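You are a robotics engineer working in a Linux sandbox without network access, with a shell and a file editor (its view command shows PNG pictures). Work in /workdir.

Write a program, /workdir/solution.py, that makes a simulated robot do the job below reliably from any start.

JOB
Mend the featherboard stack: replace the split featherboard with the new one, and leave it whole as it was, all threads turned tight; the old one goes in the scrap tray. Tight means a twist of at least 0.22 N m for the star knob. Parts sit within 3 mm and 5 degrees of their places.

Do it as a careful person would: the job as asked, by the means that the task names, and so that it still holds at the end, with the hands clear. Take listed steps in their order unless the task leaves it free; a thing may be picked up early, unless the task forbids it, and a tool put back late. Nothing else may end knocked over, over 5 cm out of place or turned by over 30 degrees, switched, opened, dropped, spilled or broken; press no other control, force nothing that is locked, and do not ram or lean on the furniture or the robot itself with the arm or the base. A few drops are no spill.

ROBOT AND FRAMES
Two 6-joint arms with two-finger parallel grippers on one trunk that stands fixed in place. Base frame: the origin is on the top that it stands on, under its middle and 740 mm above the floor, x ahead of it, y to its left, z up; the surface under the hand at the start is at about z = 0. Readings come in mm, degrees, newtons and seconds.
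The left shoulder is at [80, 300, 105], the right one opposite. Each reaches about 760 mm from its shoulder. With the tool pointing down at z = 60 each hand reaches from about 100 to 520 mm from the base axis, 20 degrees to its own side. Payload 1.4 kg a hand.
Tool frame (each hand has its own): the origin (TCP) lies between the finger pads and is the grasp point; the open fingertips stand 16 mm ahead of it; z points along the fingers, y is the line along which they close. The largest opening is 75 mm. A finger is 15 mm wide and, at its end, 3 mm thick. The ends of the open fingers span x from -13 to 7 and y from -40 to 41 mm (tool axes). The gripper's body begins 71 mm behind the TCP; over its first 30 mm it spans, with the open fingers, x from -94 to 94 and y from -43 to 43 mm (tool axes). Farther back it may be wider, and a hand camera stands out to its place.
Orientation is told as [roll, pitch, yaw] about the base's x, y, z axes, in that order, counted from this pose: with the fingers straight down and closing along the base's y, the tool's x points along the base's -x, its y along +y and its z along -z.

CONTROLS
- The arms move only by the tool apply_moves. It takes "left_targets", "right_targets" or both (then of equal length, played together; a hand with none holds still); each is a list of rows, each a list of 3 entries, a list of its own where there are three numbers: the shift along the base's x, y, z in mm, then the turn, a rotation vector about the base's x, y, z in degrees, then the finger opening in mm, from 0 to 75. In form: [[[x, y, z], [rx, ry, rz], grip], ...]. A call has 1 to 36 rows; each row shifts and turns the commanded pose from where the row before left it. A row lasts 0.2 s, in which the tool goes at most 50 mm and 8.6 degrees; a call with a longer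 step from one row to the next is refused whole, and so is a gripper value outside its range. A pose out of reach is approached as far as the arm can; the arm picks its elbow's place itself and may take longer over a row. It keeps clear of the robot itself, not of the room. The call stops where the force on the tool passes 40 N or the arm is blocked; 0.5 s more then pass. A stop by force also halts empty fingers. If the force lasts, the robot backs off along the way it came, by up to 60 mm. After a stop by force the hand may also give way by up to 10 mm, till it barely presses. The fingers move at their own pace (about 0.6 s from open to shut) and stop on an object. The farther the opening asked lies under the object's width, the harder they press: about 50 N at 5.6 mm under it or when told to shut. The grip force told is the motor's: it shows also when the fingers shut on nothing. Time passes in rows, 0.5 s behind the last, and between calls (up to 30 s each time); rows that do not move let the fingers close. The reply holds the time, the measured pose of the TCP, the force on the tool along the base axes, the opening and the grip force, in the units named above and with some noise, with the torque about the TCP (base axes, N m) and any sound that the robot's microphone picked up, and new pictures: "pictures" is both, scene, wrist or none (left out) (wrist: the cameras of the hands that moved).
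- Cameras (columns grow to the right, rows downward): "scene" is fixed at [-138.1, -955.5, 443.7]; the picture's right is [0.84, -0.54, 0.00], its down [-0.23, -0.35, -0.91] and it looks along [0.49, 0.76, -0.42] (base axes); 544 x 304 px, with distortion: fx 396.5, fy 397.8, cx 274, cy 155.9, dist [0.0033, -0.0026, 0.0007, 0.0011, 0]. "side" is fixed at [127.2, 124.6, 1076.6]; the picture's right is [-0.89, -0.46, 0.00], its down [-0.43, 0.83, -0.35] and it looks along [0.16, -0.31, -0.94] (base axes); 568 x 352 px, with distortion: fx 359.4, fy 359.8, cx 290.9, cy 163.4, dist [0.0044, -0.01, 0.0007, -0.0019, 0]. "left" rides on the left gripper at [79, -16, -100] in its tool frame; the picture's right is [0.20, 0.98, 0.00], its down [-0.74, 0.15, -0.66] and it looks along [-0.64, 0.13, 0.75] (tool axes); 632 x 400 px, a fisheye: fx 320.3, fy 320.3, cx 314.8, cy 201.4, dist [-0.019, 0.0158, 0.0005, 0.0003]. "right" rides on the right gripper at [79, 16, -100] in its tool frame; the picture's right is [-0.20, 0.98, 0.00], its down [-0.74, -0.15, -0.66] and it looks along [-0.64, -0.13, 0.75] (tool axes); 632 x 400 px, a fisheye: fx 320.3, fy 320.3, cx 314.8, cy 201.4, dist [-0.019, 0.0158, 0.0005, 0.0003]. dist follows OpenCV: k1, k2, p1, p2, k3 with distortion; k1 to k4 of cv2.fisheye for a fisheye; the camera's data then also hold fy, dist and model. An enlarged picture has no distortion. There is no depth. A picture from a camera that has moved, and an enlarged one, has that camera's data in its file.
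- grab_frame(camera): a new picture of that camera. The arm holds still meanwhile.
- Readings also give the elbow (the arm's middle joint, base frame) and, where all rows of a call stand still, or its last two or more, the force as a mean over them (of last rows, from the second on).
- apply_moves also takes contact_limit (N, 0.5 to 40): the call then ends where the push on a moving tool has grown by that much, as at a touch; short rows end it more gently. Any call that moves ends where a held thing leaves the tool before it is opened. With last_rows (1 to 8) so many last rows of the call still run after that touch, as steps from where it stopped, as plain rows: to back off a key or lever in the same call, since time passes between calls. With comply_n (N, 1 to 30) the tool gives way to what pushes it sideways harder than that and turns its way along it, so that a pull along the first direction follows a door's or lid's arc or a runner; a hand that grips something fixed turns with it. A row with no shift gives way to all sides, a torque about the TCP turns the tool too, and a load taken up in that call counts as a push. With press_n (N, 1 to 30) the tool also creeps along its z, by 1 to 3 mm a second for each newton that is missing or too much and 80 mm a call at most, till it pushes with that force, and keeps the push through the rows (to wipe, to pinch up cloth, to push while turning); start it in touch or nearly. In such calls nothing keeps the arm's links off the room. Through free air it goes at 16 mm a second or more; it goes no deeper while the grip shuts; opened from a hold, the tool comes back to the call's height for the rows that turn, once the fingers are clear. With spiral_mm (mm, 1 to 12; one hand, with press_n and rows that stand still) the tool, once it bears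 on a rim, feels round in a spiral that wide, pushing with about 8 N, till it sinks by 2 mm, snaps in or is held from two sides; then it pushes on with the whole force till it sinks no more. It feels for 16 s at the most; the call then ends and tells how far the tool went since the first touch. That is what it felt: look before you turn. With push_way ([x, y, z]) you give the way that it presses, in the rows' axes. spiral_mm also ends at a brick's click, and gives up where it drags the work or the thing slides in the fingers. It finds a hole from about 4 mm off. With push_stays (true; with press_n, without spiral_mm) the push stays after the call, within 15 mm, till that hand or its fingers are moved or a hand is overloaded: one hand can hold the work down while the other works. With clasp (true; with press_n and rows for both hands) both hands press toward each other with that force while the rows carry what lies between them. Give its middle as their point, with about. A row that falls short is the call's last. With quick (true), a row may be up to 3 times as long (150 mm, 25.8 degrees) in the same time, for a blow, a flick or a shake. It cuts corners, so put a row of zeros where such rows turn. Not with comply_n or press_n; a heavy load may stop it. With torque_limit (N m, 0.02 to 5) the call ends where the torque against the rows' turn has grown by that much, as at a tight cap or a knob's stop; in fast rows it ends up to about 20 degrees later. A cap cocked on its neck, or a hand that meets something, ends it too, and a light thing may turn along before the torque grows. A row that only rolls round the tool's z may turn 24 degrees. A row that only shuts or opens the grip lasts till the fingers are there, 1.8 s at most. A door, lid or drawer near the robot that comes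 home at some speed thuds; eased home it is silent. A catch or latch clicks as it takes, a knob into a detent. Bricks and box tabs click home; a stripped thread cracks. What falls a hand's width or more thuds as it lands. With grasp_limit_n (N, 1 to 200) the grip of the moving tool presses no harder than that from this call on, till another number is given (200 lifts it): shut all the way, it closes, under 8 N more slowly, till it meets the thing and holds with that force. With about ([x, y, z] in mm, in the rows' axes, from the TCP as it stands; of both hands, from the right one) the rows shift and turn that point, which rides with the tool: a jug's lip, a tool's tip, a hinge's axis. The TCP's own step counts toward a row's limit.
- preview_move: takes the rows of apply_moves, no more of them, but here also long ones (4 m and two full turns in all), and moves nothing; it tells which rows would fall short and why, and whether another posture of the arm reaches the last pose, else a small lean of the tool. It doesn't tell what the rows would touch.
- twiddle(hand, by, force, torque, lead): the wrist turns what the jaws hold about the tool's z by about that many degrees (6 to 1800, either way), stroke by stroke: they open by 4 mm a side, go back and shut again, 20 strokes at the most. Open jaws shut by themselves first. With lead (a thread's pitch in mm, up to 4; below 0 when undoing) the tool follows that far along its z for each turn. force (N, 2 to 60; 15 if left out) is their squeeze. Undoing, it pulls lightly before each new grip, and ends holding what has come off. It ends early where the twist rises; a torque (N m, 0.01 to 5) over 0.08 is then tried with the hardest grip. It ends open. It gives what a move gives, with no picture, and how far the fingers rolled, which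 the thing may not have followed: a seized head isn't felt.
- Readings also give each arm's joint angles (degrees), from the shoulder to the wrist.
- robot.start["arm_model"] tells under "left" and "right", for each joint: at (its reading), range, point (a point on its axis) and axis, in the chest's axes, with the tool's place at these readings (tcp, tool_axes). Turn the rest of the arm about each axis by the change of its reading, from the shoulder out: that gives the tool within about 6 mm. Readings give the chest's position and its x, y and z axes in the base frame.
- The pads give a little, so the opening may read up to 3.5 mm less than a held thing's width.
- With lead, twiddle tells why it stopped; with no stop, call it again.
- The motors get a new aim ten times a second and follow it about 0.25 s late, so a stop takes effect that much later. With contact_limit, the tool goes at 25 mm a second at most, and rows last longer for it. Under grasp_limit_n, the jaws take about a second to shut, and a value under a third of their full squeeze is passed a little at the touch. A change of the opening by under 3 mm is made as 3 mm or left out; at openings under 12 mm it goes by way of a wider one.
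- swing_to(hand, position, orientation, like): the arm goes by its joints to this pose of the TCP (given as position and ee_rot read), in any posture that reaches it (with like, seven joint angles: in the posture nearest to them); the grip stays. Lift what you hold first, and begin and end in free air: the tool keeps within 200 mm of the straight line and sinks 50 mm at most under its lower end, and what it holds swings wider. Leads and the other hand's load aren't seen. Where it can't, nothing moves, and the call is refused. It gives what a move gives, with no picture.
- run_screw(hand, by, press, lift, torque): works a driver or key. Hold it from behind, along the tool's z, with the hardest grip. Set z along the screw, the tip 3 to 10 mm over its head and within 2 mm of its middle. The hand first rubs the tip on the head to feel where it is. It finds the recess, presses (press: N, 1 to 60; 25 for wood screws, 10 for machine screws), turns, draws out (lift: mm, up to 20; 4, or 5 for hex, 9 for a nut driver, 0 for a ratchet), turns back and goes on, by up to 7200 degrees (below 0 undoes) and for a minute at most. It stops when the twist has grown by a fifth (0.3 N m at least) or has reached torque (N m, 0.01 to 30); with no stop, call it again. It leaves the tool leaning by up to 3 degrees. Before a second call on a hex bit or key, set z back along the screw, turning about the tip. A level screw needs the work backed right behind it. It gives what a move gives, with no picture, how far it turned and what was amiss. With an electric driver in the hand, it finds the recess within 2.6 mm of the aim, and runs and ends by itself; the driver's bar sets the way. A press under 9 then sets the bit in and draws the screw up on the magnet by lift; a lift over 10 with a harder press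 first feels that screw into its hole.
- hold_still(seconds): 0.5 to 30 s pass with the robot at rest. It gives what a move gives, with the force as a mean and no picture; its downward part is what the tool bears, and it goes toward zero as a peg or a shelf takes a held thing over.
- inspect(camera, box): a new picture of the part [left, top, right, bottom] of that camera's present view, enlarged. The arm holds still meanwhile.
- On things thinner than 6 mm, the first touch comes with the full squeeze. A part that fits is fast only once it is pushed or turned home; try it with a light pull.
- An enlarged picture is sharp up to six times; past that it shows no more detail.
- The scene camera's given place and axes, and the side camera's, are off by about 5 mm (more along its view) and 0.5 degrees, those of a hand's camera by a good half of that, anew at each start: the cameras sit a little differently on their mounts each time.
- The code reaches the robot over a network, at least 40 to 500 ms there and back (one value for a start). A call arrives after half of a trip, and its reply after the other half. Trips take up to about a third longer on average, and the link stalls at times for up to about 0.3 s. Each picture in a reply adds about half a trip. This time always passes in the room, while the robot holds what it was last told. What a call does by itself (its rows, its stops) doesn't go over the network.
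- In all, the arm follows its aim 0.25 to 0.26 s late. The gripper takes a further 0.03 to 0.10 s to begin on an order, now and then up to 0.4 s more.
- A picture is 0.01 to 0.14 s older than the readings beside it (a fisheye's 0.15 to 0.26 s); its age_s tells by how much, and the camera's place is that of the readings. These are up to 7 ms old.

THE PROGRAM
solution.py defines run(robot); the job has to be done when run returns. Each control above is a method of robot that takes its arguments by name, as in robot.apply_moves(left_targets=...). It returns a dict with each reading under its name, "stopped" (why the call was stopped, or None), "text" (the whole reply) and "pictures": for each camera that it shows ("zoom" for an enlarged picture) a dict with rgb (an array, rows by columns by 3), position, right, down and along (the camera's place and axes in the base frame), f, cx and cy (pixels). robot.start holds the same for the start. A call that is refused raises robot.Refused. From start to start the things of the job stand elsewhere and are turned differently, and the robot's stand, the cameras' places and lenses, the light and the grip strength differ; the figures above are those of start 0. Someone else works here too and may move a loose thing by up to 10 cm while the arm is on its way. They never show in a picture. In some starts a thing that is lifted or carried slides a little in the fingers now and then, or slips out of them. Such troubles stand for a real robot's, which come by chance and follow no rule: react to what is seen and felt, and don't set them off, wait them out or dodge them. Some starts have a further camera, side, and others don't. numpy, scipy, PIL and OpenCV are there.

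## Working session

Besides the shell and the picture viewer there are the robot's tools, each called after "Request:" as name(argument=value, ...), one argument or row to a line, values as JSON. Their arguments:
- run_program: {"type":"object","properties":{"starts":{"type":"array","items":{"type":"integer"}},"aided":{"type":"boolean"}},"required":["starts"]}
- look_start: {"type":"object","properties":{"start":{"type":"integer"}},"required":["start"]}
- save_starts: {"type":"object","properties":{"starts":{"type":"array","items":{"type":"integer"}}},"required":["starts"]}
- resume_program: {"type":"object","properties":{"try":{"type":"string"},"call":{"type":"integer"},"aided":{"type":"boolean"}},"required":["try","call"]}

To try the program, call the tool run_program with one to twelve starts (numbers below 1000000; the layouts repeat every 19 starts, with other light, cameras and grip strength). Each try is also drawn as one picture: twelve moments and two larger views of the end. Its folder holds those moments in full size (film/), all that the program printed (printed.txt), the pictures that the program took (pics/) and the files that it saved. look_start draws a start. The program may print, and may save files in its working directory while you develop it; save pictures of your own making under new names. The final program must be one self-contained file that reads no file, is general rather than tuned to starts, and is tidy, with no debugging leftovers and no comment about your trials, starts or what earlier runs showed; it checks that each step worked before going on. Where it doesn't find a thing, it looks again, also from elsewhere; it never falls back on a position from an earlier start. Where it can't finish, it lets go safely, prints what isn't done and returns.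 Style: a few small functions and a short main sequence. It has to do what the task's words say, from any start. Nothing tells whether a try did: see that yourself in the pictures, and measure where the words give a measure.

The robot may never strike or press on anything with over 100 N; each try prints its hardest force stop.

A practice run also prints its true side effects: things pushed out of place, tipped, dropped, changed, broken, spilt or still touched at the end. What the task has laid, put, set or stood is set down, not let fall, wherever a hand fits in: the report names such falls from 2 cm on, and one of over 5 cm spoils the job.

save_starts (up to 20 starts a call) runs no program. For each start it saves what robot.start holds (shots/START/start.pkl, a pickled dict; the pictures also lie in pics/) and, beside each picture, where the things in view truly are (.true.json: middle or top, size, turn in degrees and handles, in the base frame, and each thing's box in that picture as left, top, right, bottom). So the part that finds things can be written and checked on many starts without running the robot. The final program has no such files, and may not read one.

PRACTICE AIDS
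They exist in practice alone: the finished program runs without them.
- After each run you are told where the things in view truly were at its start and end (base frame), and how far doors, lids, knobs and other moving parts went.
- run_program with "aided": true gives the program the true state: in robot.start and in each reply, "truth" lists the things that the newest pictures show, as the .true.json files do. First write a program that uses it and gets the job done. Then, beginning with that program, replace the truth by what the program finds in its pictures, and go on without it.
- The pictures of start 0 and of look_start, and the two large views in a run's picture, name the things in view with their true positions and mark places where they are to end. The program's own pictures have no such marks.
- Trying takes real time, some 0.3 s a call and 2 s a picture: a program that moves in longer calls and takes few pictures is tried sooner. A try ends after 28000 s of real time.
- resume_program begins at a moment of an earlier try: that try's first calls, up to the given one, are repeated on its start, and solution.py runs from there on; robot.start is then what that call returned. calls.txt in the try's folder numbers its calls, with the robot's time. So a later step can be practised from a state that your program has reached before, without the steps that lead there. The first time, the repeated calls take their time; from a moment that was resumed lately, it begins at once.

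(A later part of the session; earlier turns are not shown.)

View /workdir/v/m_scene.png

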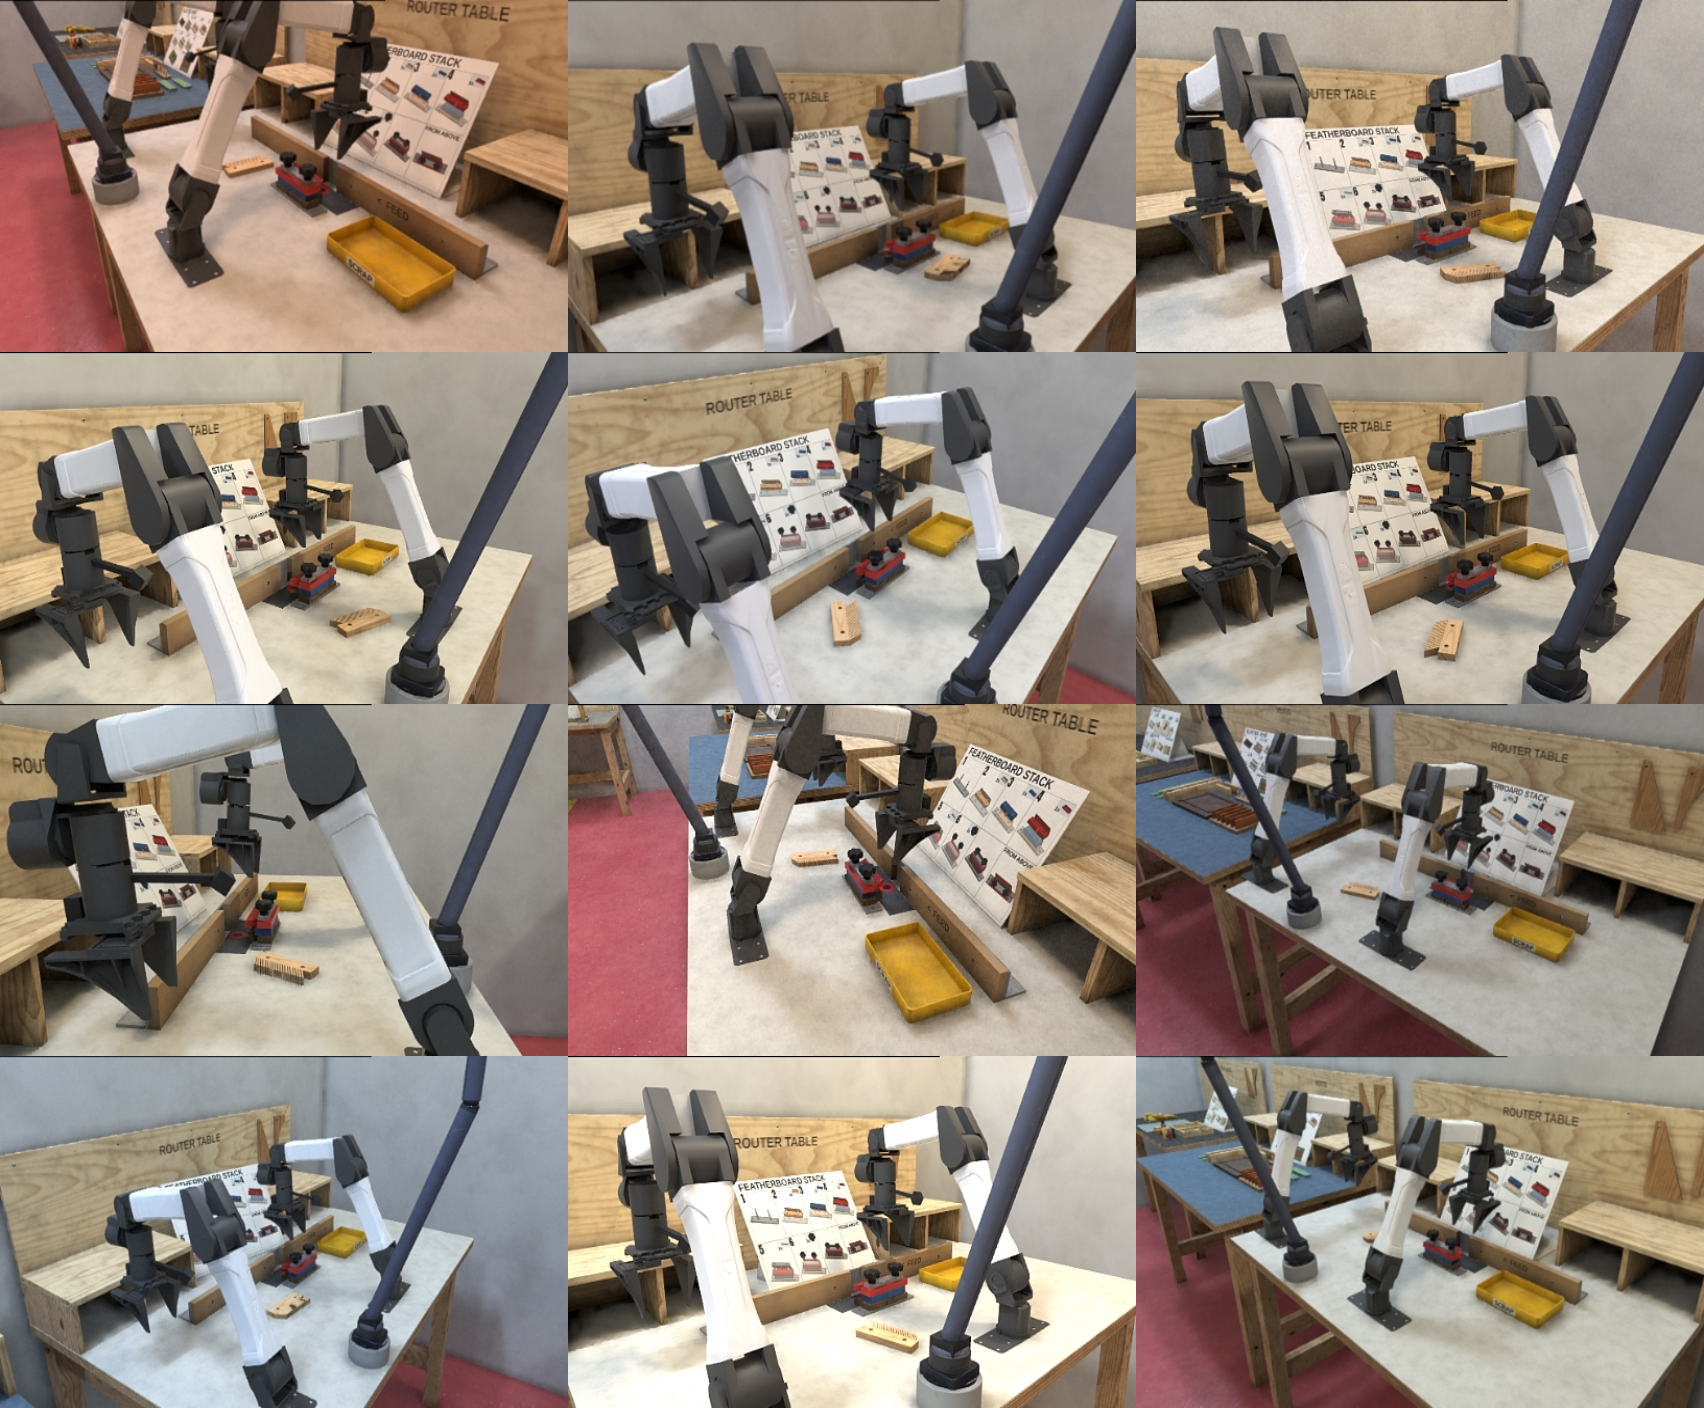

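View /workdir/v/m_side.png

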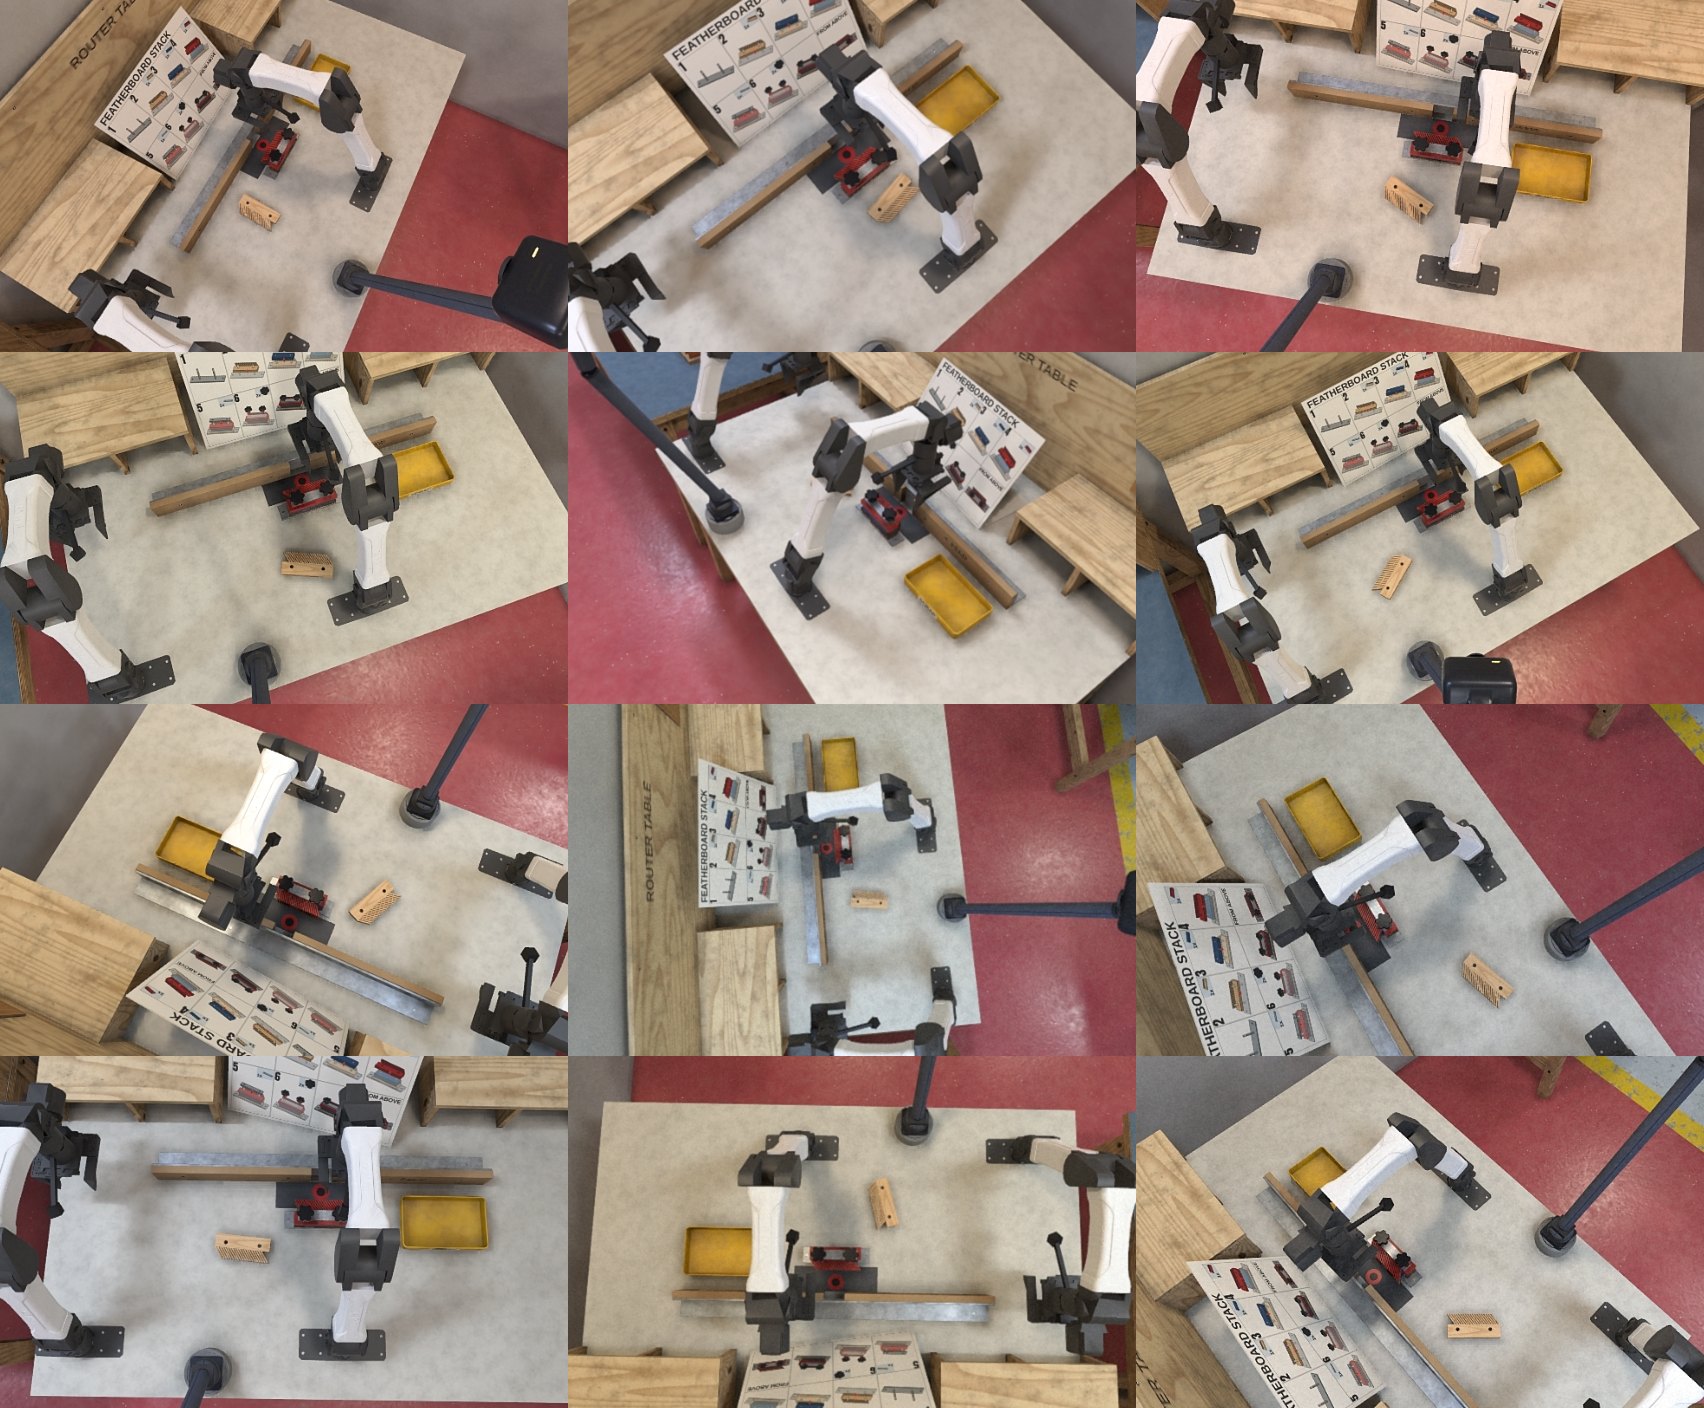

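View /workdir/v/m_right.png

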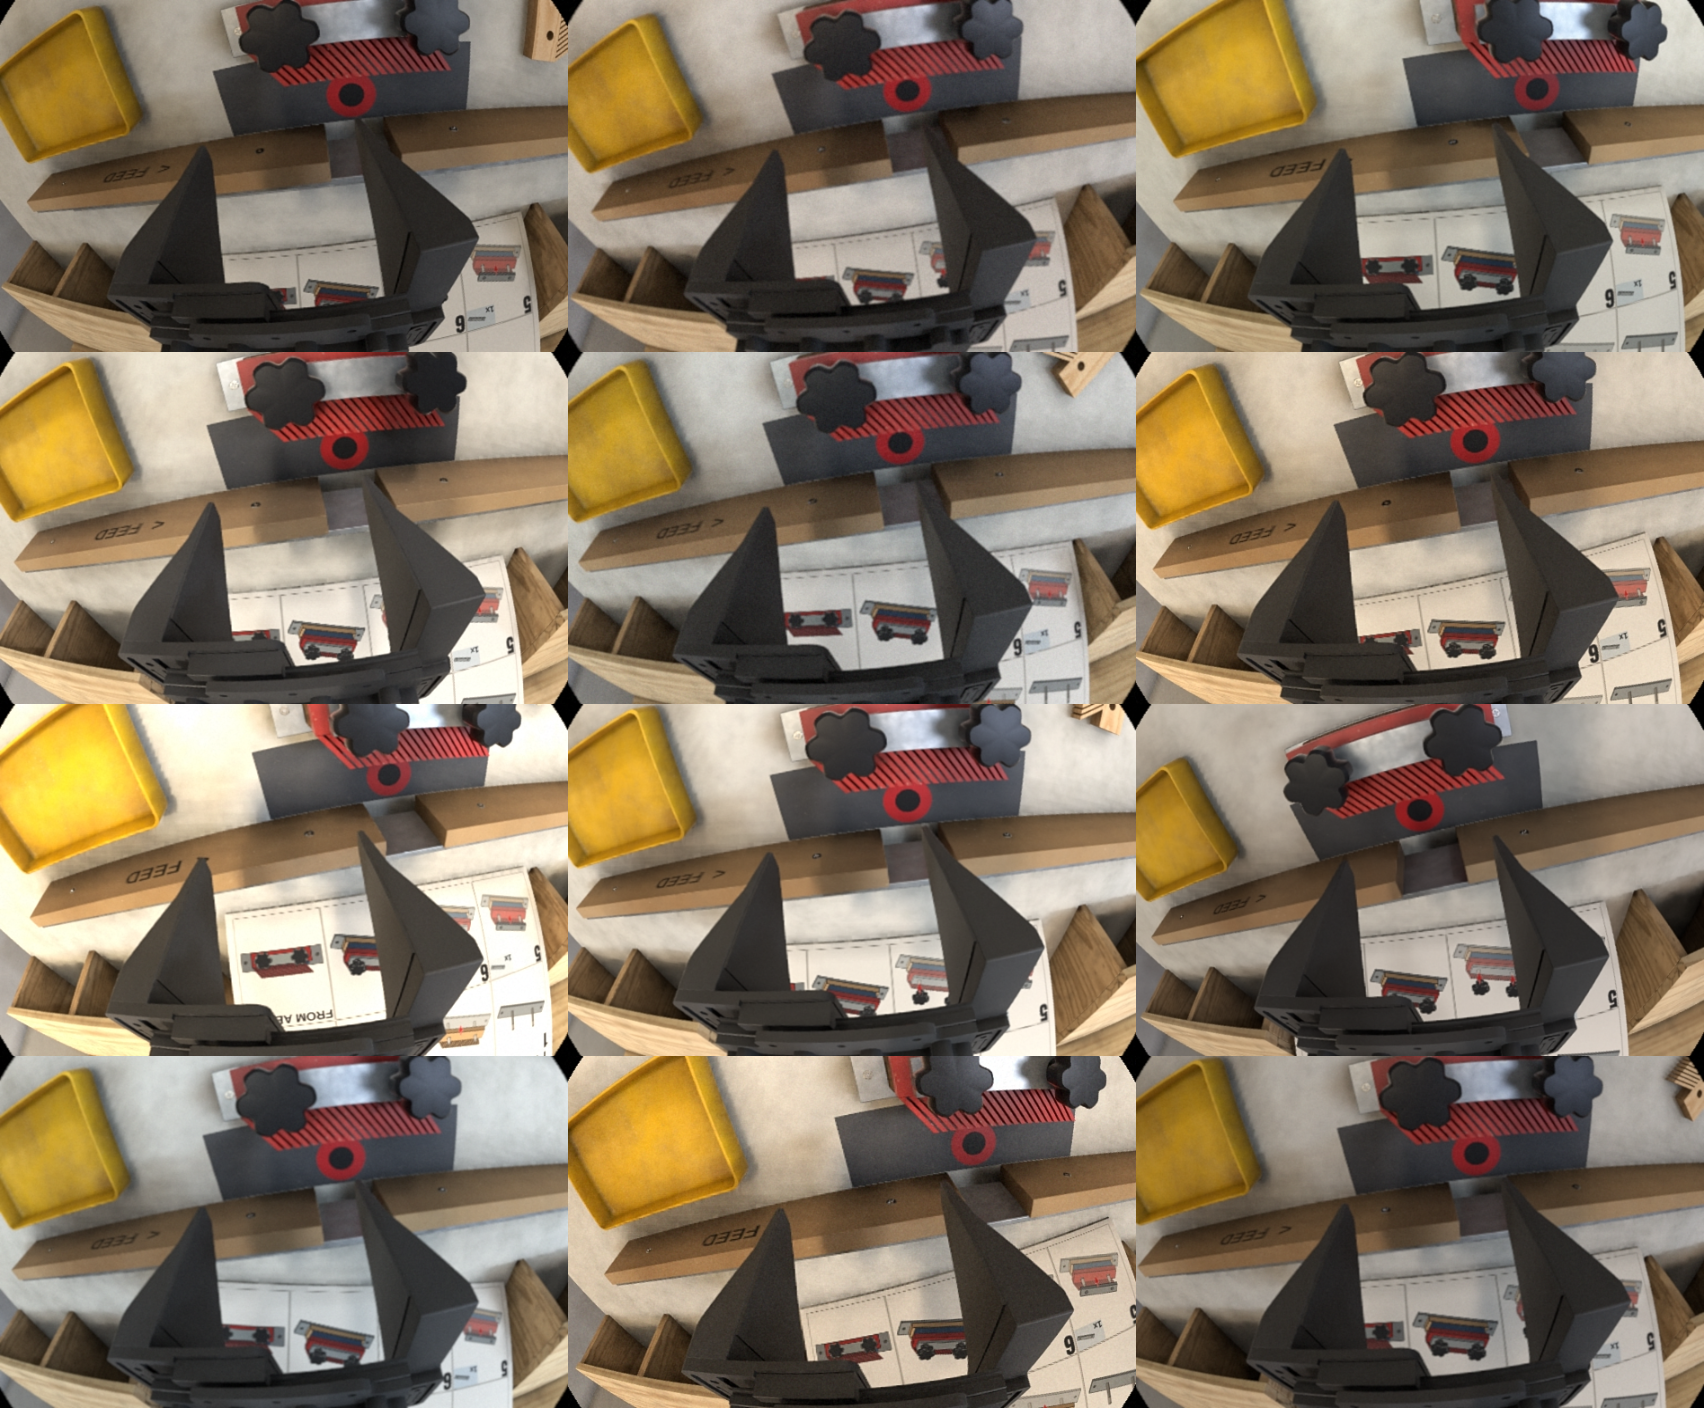

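```bash
mkdir -p /workdir/dev && cd /workdir/dev && cat > kin.py <<'E'
import numpy as np,pickle
from scipy.spatial.transform import Rotation as Rot
from scipy.optimize import least_squares
st=pickle.load(open('/workdir/shots/0/start.pkl','rb'))
R0=np.diag([-1.,1,-1])
def fk(q,hand='right',m=None):
    m=m or st['arm_model'][hand]
    R=np.eye(3);t=np.zeros(3)
    for i in range(7):
        a=np.array(m['axis'][i]); 
        if not a.any(): continue
        a=a/np.linalg.norm(a)
        p=np.array(m['point'][i]); Ri=Rot.from_rotvec(a*np.radians(q[i]-m['at'][i])).as_matrix()
        t=t+R@(p-Ri@p); R=R@Ri
    return R@np.array(m['tcp'])+t+np.array([0,0,105.]),R@np.array(m['tool_axes']).T
def ori(r,p,y): return Rot.from_euler('xyz',[r,p,y],degrees=True).as_matrix()@R0
def ik(p,R,hand='right'):
    m=st['arm_model'][hand]; idx=[0,1,3,4,5,6]
    q=np.array(m['at'])
    def f(x):
        q[idx]=x; P,RR=fk(q,hand)
        return np.r_[P-p,Rot.from_matrix(RR@R.T).as_rotvec()*200]
    r=np.array(m['range'])[idx]
    s=least_squares(f,q[idx].copy(),bounds=(r[:,0],r[:,1]))
    return s.x,np.linalg.norm(s.fun)
if __name__=='__main__':
    for z in [10,60,100,130,160,200]:
        for r in [100,150,200,250,300,350,400,450,500,550]:
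            q,e=ik(np.array([60+r,-300,z]),ori(0,0,0))
            print(z,r,np.round(q,0),round(e,1))
E
python3 kin.py
```

```text
10 100 [ -0. -25. 150.  54.  90.  -0.] 0.0
10 150 [ -0. -11. 142.  49.  90.  -0.] 0.0
10 200 [ -0.   0. 132.  48.  90.  -0.] 0.0
10 250 [ -0.  11. 120.  49.  90.  -0.] 0.0
10 300 [ -0.  21. 107.  52.  90.  -0.] 0.0
10 350 [-0. 31. 92. 57. 90. -0.] 0.0
10 400 [-0. 42. 73. 65. 90. -0.] 0.0
10 450 [-0. 57. 46. 77. 90. -0.] 0.0
10 500 [-0. 73. 15. 88. 90. -0.] 18.4
10 550 [-0. 74. 14. 81. 90. -0.] 49.8
60 100 [ -0. -28. 141.  68.  90.  -0.] 0.0
60 150 [ -0. -16. 133.  63.  90.  -0.] 0.0
60 200 [ -0.  -4. 123.  61.  90.  -0.] 0.0
60 250 [ -0.   7. 112.  61.  90.  -0.] 0.0
60 300 [ -0.  17. 100.  63.  90.  -0.] 0.0
60 350 [-0. 28. 84. 68. 90. -0.] 0.0
60 400 [-0. 41. 64. 75. 90. -0.] 0.0
60 450 [-0. 58. 34. 88. 90. -0.] 2.9
60 500 [-0. 65. 20. 88. 90. -0.] 29.9
60 550 [-0. 69. 14. 84. 90. -0.] 60.1
100 100 [ -0. -29. 132.  77.  90.  -0.] 0.0
100 150 [ -0. -17. 125.  72.  90.  -0.] 0.0
100 200 [ -0.  -6. 116.  70.  90.  -0.] 0.0
100 250 [ -0.   5. 105.  70.  90.  -0.] 0.0
100 300 [-0. 16. 92. 72. 90. -0.] 0.0
100 350 [-0. 27. 76. 76. 90. -0.] 0.0
100 400 [-0. 41. 54. 85. 90. -0.] 0.0
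100 450 [-0. 52. 36. 88. 90. -0.] 16.7
100 500 [-0. 59. 23. 88. 90. -0.] 41.7
100 550 [-0. 65. 14. 86. 90. -0.] 70.4
130 100 [ -0. -28. 125.  84.  90.  -0.] 0.0
130 150 [ -0. -17. 118.  79.  90.  -0.] 0.0
130 200 [ -0.  -6. 109.  77.  90.  -0.] 0.0
130 250 [-0.  5. 99. 77. 90. -0.] 0.0
130 300 [-0. 16. 85. 79. 90. -0.] 0.0
130 350 [-0. 28. 68. 84. 90. -0.] 0.0
130 400 [-0. 40. 51. 88. 90. -0.] 8.0
130 450 [-0. 47. 38. 88. 90. -0.] 28.2
130 500 [-0. 55. 25. 88. 90. -0.] 51.8
130 550 [-0. 62. 14. 87. 90. -0.] 79.2
160 100 [ -0. -28. 119.  88.  90.  -0.] 8.2
160 150 [ -0. -16. 111.  86.  90.  -0.] 0.0
160 200 [ -0.  -6. 102.  84.  90.  -0.] 0.0
160 250 [-0.  5. 91. 84. 90. -0.] 0.0
160 300 [-0. 17. 78. 86. 90. -0.] 0.0
160 350 [-0. 27. 63. 88. 90. -0.] 6.6
160 400 [-0. 36. 51. 88. 90. -0.] 21.9
160 450 [-0. 44. 39. 88. 90. -0.] 40.6
160 500 [-0. 52. 26. 88. 90. -0.] 62.8
160 550 [-0. 59. 14. 88. 90. -0.] 89.0
200 100 [ -0. -28. 114.  88.  90.  -0.] 39.4
200 150 [ -0. -18. 106.  88.  90.  -0.] 23.2
200 200 [-0. -7. 96. 88. 90. -0.] 15.1
200 250 [-0.  4. 85. 88. 90. -0.] 14.2
200 300 [-0. 13. 74. 88. 90. -0.] 18.9
200 350 [-0. 22. 63. 88. 90. -0.] 28.3
200 400 [-0. 31. 51. 88. 90. -0.] 41.5
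200 450 [-0. 39. 39. 88. 90. -0.] 58.3
200 500 [-0. 47. 27. 88. 90. -0.] 78.9
200 550 [-0. 55. 15. 88. 90. -0.] 103.5
```

```bash
cd /workdir && cat > solution.py <<'E'
import numpy as np, pickle
from scipy.spatial.transform import Rotation as Rot
R0=np.diag([-1.,1,-1])
def ori(r,p,y): return Rot.from_euler('xyz',[r,p,y],degrees=True).as_matrix()@R0
LOG=[]
def run(robot):
    S={'r':robot.start}
    def go(p,R,grip=75,pics='wrist'):
        r=S['r']
        P=np.array(r['right_position']);Q=ori(*r['right_ee_rot'])
        d=np.array(p)-P; w=Rot.from_matrix(R@Q.T).as_rotvec(degrees=True)
        n=int(max(np.linalg.norm(d)/25,np.linalg.norm(w)/7,2))+1
        rows=[[list(d/n),list(w/n),grip]]*n+[[[0,0,0],[0,0,0],grip]]*2
        r=robot.apply_moves(right_targets=rows,pictures=pics)
        S['r']=r; LOG.append(r); print('target',p,Rot.from_matrix(R@R0).as_euler('xyz',degrees=True).round(1)); print(r['text'])
        return r
    def zoom(cam,box):
        r=robot.inspect(camera=cam,box=box); LOG.append(r); print(r['text']); print({k:(v if k!='rgb' else v.shape) for k,v in r['pictures']['zoom'].items()})
    go([398,-296,150],ori(0,-20,0))
    go([420,-225,200],ori(0,-40,0))
    zoom('right',[150,0,480,200])
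    go([300,-250,150],ori(0,-10,0))
    go([300,-250,130],ori(0,0,0))
    zoom('right',[200,30,460,200])
    go([350,-250,130],ori(0,0,0))
    go([350,-250,130],ori(0,0,90))
    zoom('right',[200,0,460,170])
    go([350,-300,130],ori(0,0,90))
    go([350,-250,130],ori(0,0,0),pics='none')
    go([350,-200,130],ori(0,0,-90))
    zoom('right',[200,30,460,200])
    go([250,-250,130],ori(0,0,0),pics='none')
    go([250,-250,60],ori(0,-25,0))
    zoom('right',[200,30,460,200])
    go([250,-250,130],ori(0,0,0),pics='none')
    go([290,-47,80],ori(0,0,0))
    zoom('right',[200,30,460,200])
    zoom('side',[90,0,240,180])
    zoom('scene',[310,40,480,180])
    zoom('scene',[250,120,330,190])
    pickle.dump(LOG,open('log.pkl','wb'))
E
```

```text
(no output)
```

Request:
run_program(
  starts=[0],
  aided=true,
)

```text
start 0: the program ran to its end; ended at 34 s after 22 calls; force stops 0; side effects: none; picture: runs/002_start0/film.png
truly, at the start (base frame, mm): new featherboard middle [327.0, -47.0, 7.0], turned -3.0 degrees; spacer block middle [350.0, -250.0, 29.0], turned -90.0 degrees; red featherboard middle [359.0, -250.0, 45.0], turned -90.0 degrees; clamp bar middle [350.0, -250.0, 56.0], turned -90.0 degrees; star knob middle [350.0, -210.0, 73.0], turned -90.0 degrees; star knob middle [350.0, -290.0, 73.0], turned -90.0 degrees; split featherboard middle [359.0, -250.0, 13.0], turned -90.0 degrees; scrap tray top [345.0, -540.0, 4.0], turned -90.0 degrees; scrap tray middle [345.0, -540.0, 16.0], turned -90.0 degrees; leaflet middle [706.0, -225.0, 133.0], turned -88.0 degrees
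truly, at the end (base frame, mm): new featherboard middle [327.0, -47.0, 7.0], turned -3.0 degrees; spacer block middle [350.0, -250.0, 29.0], turned -90.0 degrees; red featherboard middle [359.0, -250.0, 45.0], turned -90.0 degrees; clamp bar middle [350.0, -250.0, 56.0], turned -90.0 degrees; star knob middle [350.0, -210.0, 73.0], turned -90.0 degrees; star knob middle [350.0, -290.0, 73.0], turned -90.0 degrees; split featherboard middle [359.0, -250.0, 13.0], turned -90.0 degrees; scrap tray top [345.0, -540.0, 4.0], turned -90.0 degrees; leaflet middle [706.0, -225.0, 133.0], turned -88.0 degrees
250.6, 128.6]
right_ee_rot: [-0.2, -0.4, 0.4]
right_contact_force: [-1.0, 1.0, 0.0]
right_mean force: [-0.85, 0.01, -0.06]
right_torque: [-0.01, 0.0, 0.02]
right_width: 75.1
right_finger_force: 0.1
right_joint angles: [12.3, -7.9, 0.0, 111.1, 76.5, 90.3, 11.9]
right_elbow: [44.0, -303.0, 367.0]
right joints allow a turn about the tool's z of: [110.0, -140.0]
chest position: [-0.1, -0.1, 105.1]
chest axes: [[1.0, 0.0, 0.0], [0.0, 1.0, 0.0], [0.0, 0.0, 1.0]]
target [290, -47, 80] [0. 0. 0.]
time: 32.8
left_position: [395.3, 297.2, 112.7]
left_ee_rot: [-0.1, 1.9, -0.1]
left_contact_force: [0.6, 0.3, -0.3]
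left_mean force: [0.24, -0.05, -0.32]
left_torque: [-0.02, -0.02, 0.02]
left_width: 75.1
left_finger_force: 0.0
left_joint angles: [0.4, 25.8, 0.0, 76.0, 80.1, 89.9, 0.3]
left_elbow: [194.9, 299.1, 342.9]
right_position: [292.1, -46.4, 78.6]
right_ee_rot: [0.2, -0.1, 0.0]
right_contact_force: [-1.6, -2.1, -0.4]
right_mean force: [-1.43, -1.03, -0.28]
right_torque: [0.0, 0.02, 0.02]
right_width: 75.1
right_finger_force: 0.0
right_joint angles: [42.5, 23.0, 0.0, 87.3, 69.4, 89.9, 42.5]
right_elbow: [151.1, -216.8, 348.1]
right joints allow a turn about the tool's z of: [70.0, -170.0]
chest position: [-0.1, -0.1, 105.1]
chest axes: [[1.0, 0.0, 0.0], [0.0, 1.0, 0.0], [0.0, 0.0, 1.0]]
2.03 times; it has an f, cx and cy of its own
{'position': array([213.5, -31.6, 178.7]), 'right': array([0.2033, 0.9792, 0.0034]), 'down': array([ 0.7374, -0.1554,  0.6574]), 'along': array([ 0.6442, -0.1311, -0.7535]), 'f': 651.0, 'cx': 273.8, 'cy': 528.6, 'age_s': 0.185, 'rgb': (632, 632, 3)}
1.95 times; it has an f, cx and cy of its own
{'position': array([ 127.2,  124.6, 1076.6]), 'right': array([-0.8886, -0.4587,  0.    ]), 'down': array([-0.4296,  0.8323, -0.3504]), 'along': array([ 0.1607, -0.3113, -0.9366]), 'f': 702.0, 'cx': 529.0, 'cy': 318.6, 'age_s': 0.054, 'rgb': (351, 568, 3)}
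2.20 times; it has an f, cx and cy of its own
{'position': array([-138.1, -955.5,  443.7]), 'right': array([ 0.8406, -0.5416,  0.    ]), 'down': array([-0.226 , -0.3507, -0.9088]), 'along': array([ 0.4922,  0.764 , -0.4172]), 'f': 872.6, 'cx': 6.2, 'cy': 254.2, 'age_s': 0.083, 'rgb': (307, 544, 3)}
4.40 times; it has an f, cx and cy of its own
{'position': array([-138.1, -955.5,  443.7]), 'right': array([ 0.8406, -0.5416,  0.    ]), 'down': array([-0.226 , -0.3507, -0.9088]), 'along': array([ 0.4922,  0.764 , -0.4172]), 'f': 1746.1, 'cx': 201.5, 'cy': 157.4, 'age_s': 0.109, 'rgb': (307, 544, 3)}
```

```bash
cd /workdir; ls runs/002_start0 runs/002_start0/pics; cat runs/002_start0/calls.txt | cut -c1-200; grep -E "target|right_position|right_ee_rot|right_mean|time|times|stopp" runs/002_start0/printed.txt; cat runs/002_start0/pics/003*.json | cut -c1-600
```

```text
runs/002_start0:
calls.txt
film
film.png
log.pkl
pics
printed.txt
solution.py

runs/002_start0/pics:
000_left.json
000_left.png
000_right.json
000_right.png
000_scene.json
000_scene.png
000_side.json
000_side.png
001_right.json
001_right.png
002_right.json
002_right.png
003_zoom.json
003_zoom.png
004_right.json
004_right.png
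006_right.json
006_right.png
007_zoom.json
007_zoom.png
008_right.json
008_right.png
009_right.json
009_right.png
011_zoom.json
011_zoom.png
012_right.json
012_right.png
015_right.json
015_right.png
016_zoom.json
016_zoom.png
019_right.json
019_right.png
020_zoom.json
020_zoom.png
022_right.json
022_right.png
024_zoom.json
024_zoom.png
025_zoom.json
025_zoom.png
026_zoom.json
026_zoom.png
027_zoom.json
027_zoom.png
1 1.8 s apply_moves
2 3.6 s apply_moves
3 3.8 s inspect
4 6.1 s apply_moves
5 7.7 s apply_moves
6 7.9 s inspect
7 9.6 s apply_moves
8 13.2 s apply_moves
9 13.4 s inspect
10 15.1 s apply_moves
11 18.7 s apply_moves
12 22.3 s apply_moves
13 22.5 s inspect
14 26.1 s apply_moves
15 27.9 s apply_moves
16 28.1 s inspect
17 30.0 s apply_moves
18 32.8 s apply_moves
19 33.0 s inspect
20 33.1 s inspect
21 33.3 s inspect
22 33.4 s inspect
target [398, -296, 150] [  0. -20.   0.]
time: 1.8
right_position: [397.9, -295.0, 148.5]
right_ee_rot: [0.0, -19.7, 0.1]
right_mean force: [1.0, -0.25, 0.45]
target [420, -225, 200] [  0. -40.   0.]
time: 3.6
right_position: [420.2, -225.4, 201.3]
right_ee_rot: [0.0, -40.0, -0.1]
right_mean force: [0.61, 0.32, 0.73]
1.46 times; it has an f, cx and cy of its own
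target [300, -250, 150] [  0. -10.   0.]
time: 6.1
right_position: [299.3, -252.4, 149.3]
right_ee_rot: [-0.1, -10.5, 0.2]
right_mean force: [0.54, 0.76, 0.36]
target [300, -250, 130] [0. 0. 0.]
time: 7.7
right_position: [299.5, -249.5, 129.1]
right_ee_rot: [-0.2, 0.2, -0.1]
right_mean force: [-0.84, -0.25, -0.73]
2.03 times; it has an f, cx and cy of its own
target [350, -250, 130] [0. 0. 0.]
time: 9.6
right_position: [349.7, -248.9, 131.9]
right_ee_rot: [0.1, -0.5, -0.1]
right_mean force: [-1.49, 0.12, -0.8]
target [350, -250, 130] [ 0.  0. 90.]
time: 13.2
right_position: [351.5, -250.4, 130.0]
right_ee_rot: [0.4, 0.6, 89.6]
right_mean force: [0.72, 0.09, 0.16]
1.94 times; it has an f, cx and cy of its own
target [350, -300, 130] [ 0.  0. 90.]
time: 15.1
right_position: [351.0, -299.1, 130.1]
right_ee_rot: [-0.2, 0.2, 90.5]
right_mean force: [1.5, 0.56, 0.61]
target [350, -250, 130] [0. 0. 0.]
time: 18.7
right_position: [347.6, -250.0, 130.4]
right_ee_rot: [-0.1, -0.3, 0.2]
right_mean force: [0.46, 0.19, 0.04]
target [350, -200, 130] [  0.   0. -90.]
time: 22.3
right_position: [349.7, -201.8, 129.7]
right_ee_rot: [-0.2, 0.0, -90.2]
right_mean force: [0.36, -0.21, 0.06]
2.03 times; it has an f, cx and cy of its own
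target [250, -250, 130] [0. 0. 0.]
time: 26.1
right_position: [251.9, -248.5, 129.9]
right_ee_rot: [0.1, 0.2, -0.4]
right_mean force: [0.78, -0.12, 0.36]
target [250, -250, 60] [  0. -25.   0.]
time: 27.9
right_position: [249.5, -250.5, 61.6]
right_ee_rot: [0.1, -25.0, 0.2]
right_mean force: [0.77, -0.23, 0.54]
2.03 times; it has an f, cx and cy of its own
target [250, -250, 130] [0. 0. 0.]
time: 30.0
right_position: [248.1, -250.6, 128.6]
right_ee_rot: [-0.2, -0.4, 0.4]
right_mean force: [-0.85, 0.01, -0.06]
target [290, -47, 80] [0. 0. 0.]
time: 32.8
right_position: [292.1, -46.4, 78.6]
right_ee_rot: [0.2, -0.1, 0.0]
right_mean force: [-1.43, -1.03, -0.28]
2.03 times; it has an f, cx and cy of its own
1.95 times; it has an f, cx and cy of its own
2.20 times; it has an f, cx and cy of its own
4.40 times; it has an f, cx and cy of its own
{"position": [295.8, -209.8, 227.0], "right": [0.1577, 0.9789, 0.1295], "down": [0.1432, -0.1524, 0.9779], "along": [0.9771, -0.1356, -0.1641], "f": 467.8, "cx": 315.4, "cy": 509.8, "age_s": 0.164}
```

```bash
cd /workdir; cat > dev/mont.py <<'E'
import cv2,numpy as np,sys
def mont(files,out,cols=3,w=632,h=400):
    ims=[]
    for f in files:
        im=cv2.imread(f) if isinstance(f,str) else f
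        s=min(w/im.shape[1],h/im.shape[0]); im=cv2.resize(im,None,fx=s,fy=s,interpolation=cv2.INTER_AREA if s<1 else cv2.INTER_CUBIC)
        c=np.zeros((h,w,3),np.uint8); c[:im.shape[0],:im.shape[1]]=im[:h,:w]
        if isinstance(f,str): cv2.putText(c,f.split('/')[-1],(4,14),0,.45,(0,255,255),1)
        ims.append(c)
    while len(ims)%cols: ims.append(np.zeros((h,w,3),np.uint8))
    cv2.imwrite(out,np.vstack([np.hstack(ims[i:i+cols]) for i in range(0,len(ims),cols)]))
if __name__=='__main__':
    mont(sys.argv[5:],sys.argv[1],int(sys.argv[2]),int(sys.argv[3]),int(sys.argv[4]))
E
P=runs/002_start0/pics; python3 dev/mont.py v/a.png 3 632 400 $P/00[1-9]_right.png $P/0[12]*_right.png;  python3 dev/mont.py v/b.png 3 632 632 $P/*zoom.png
```

```text
(no output)
```

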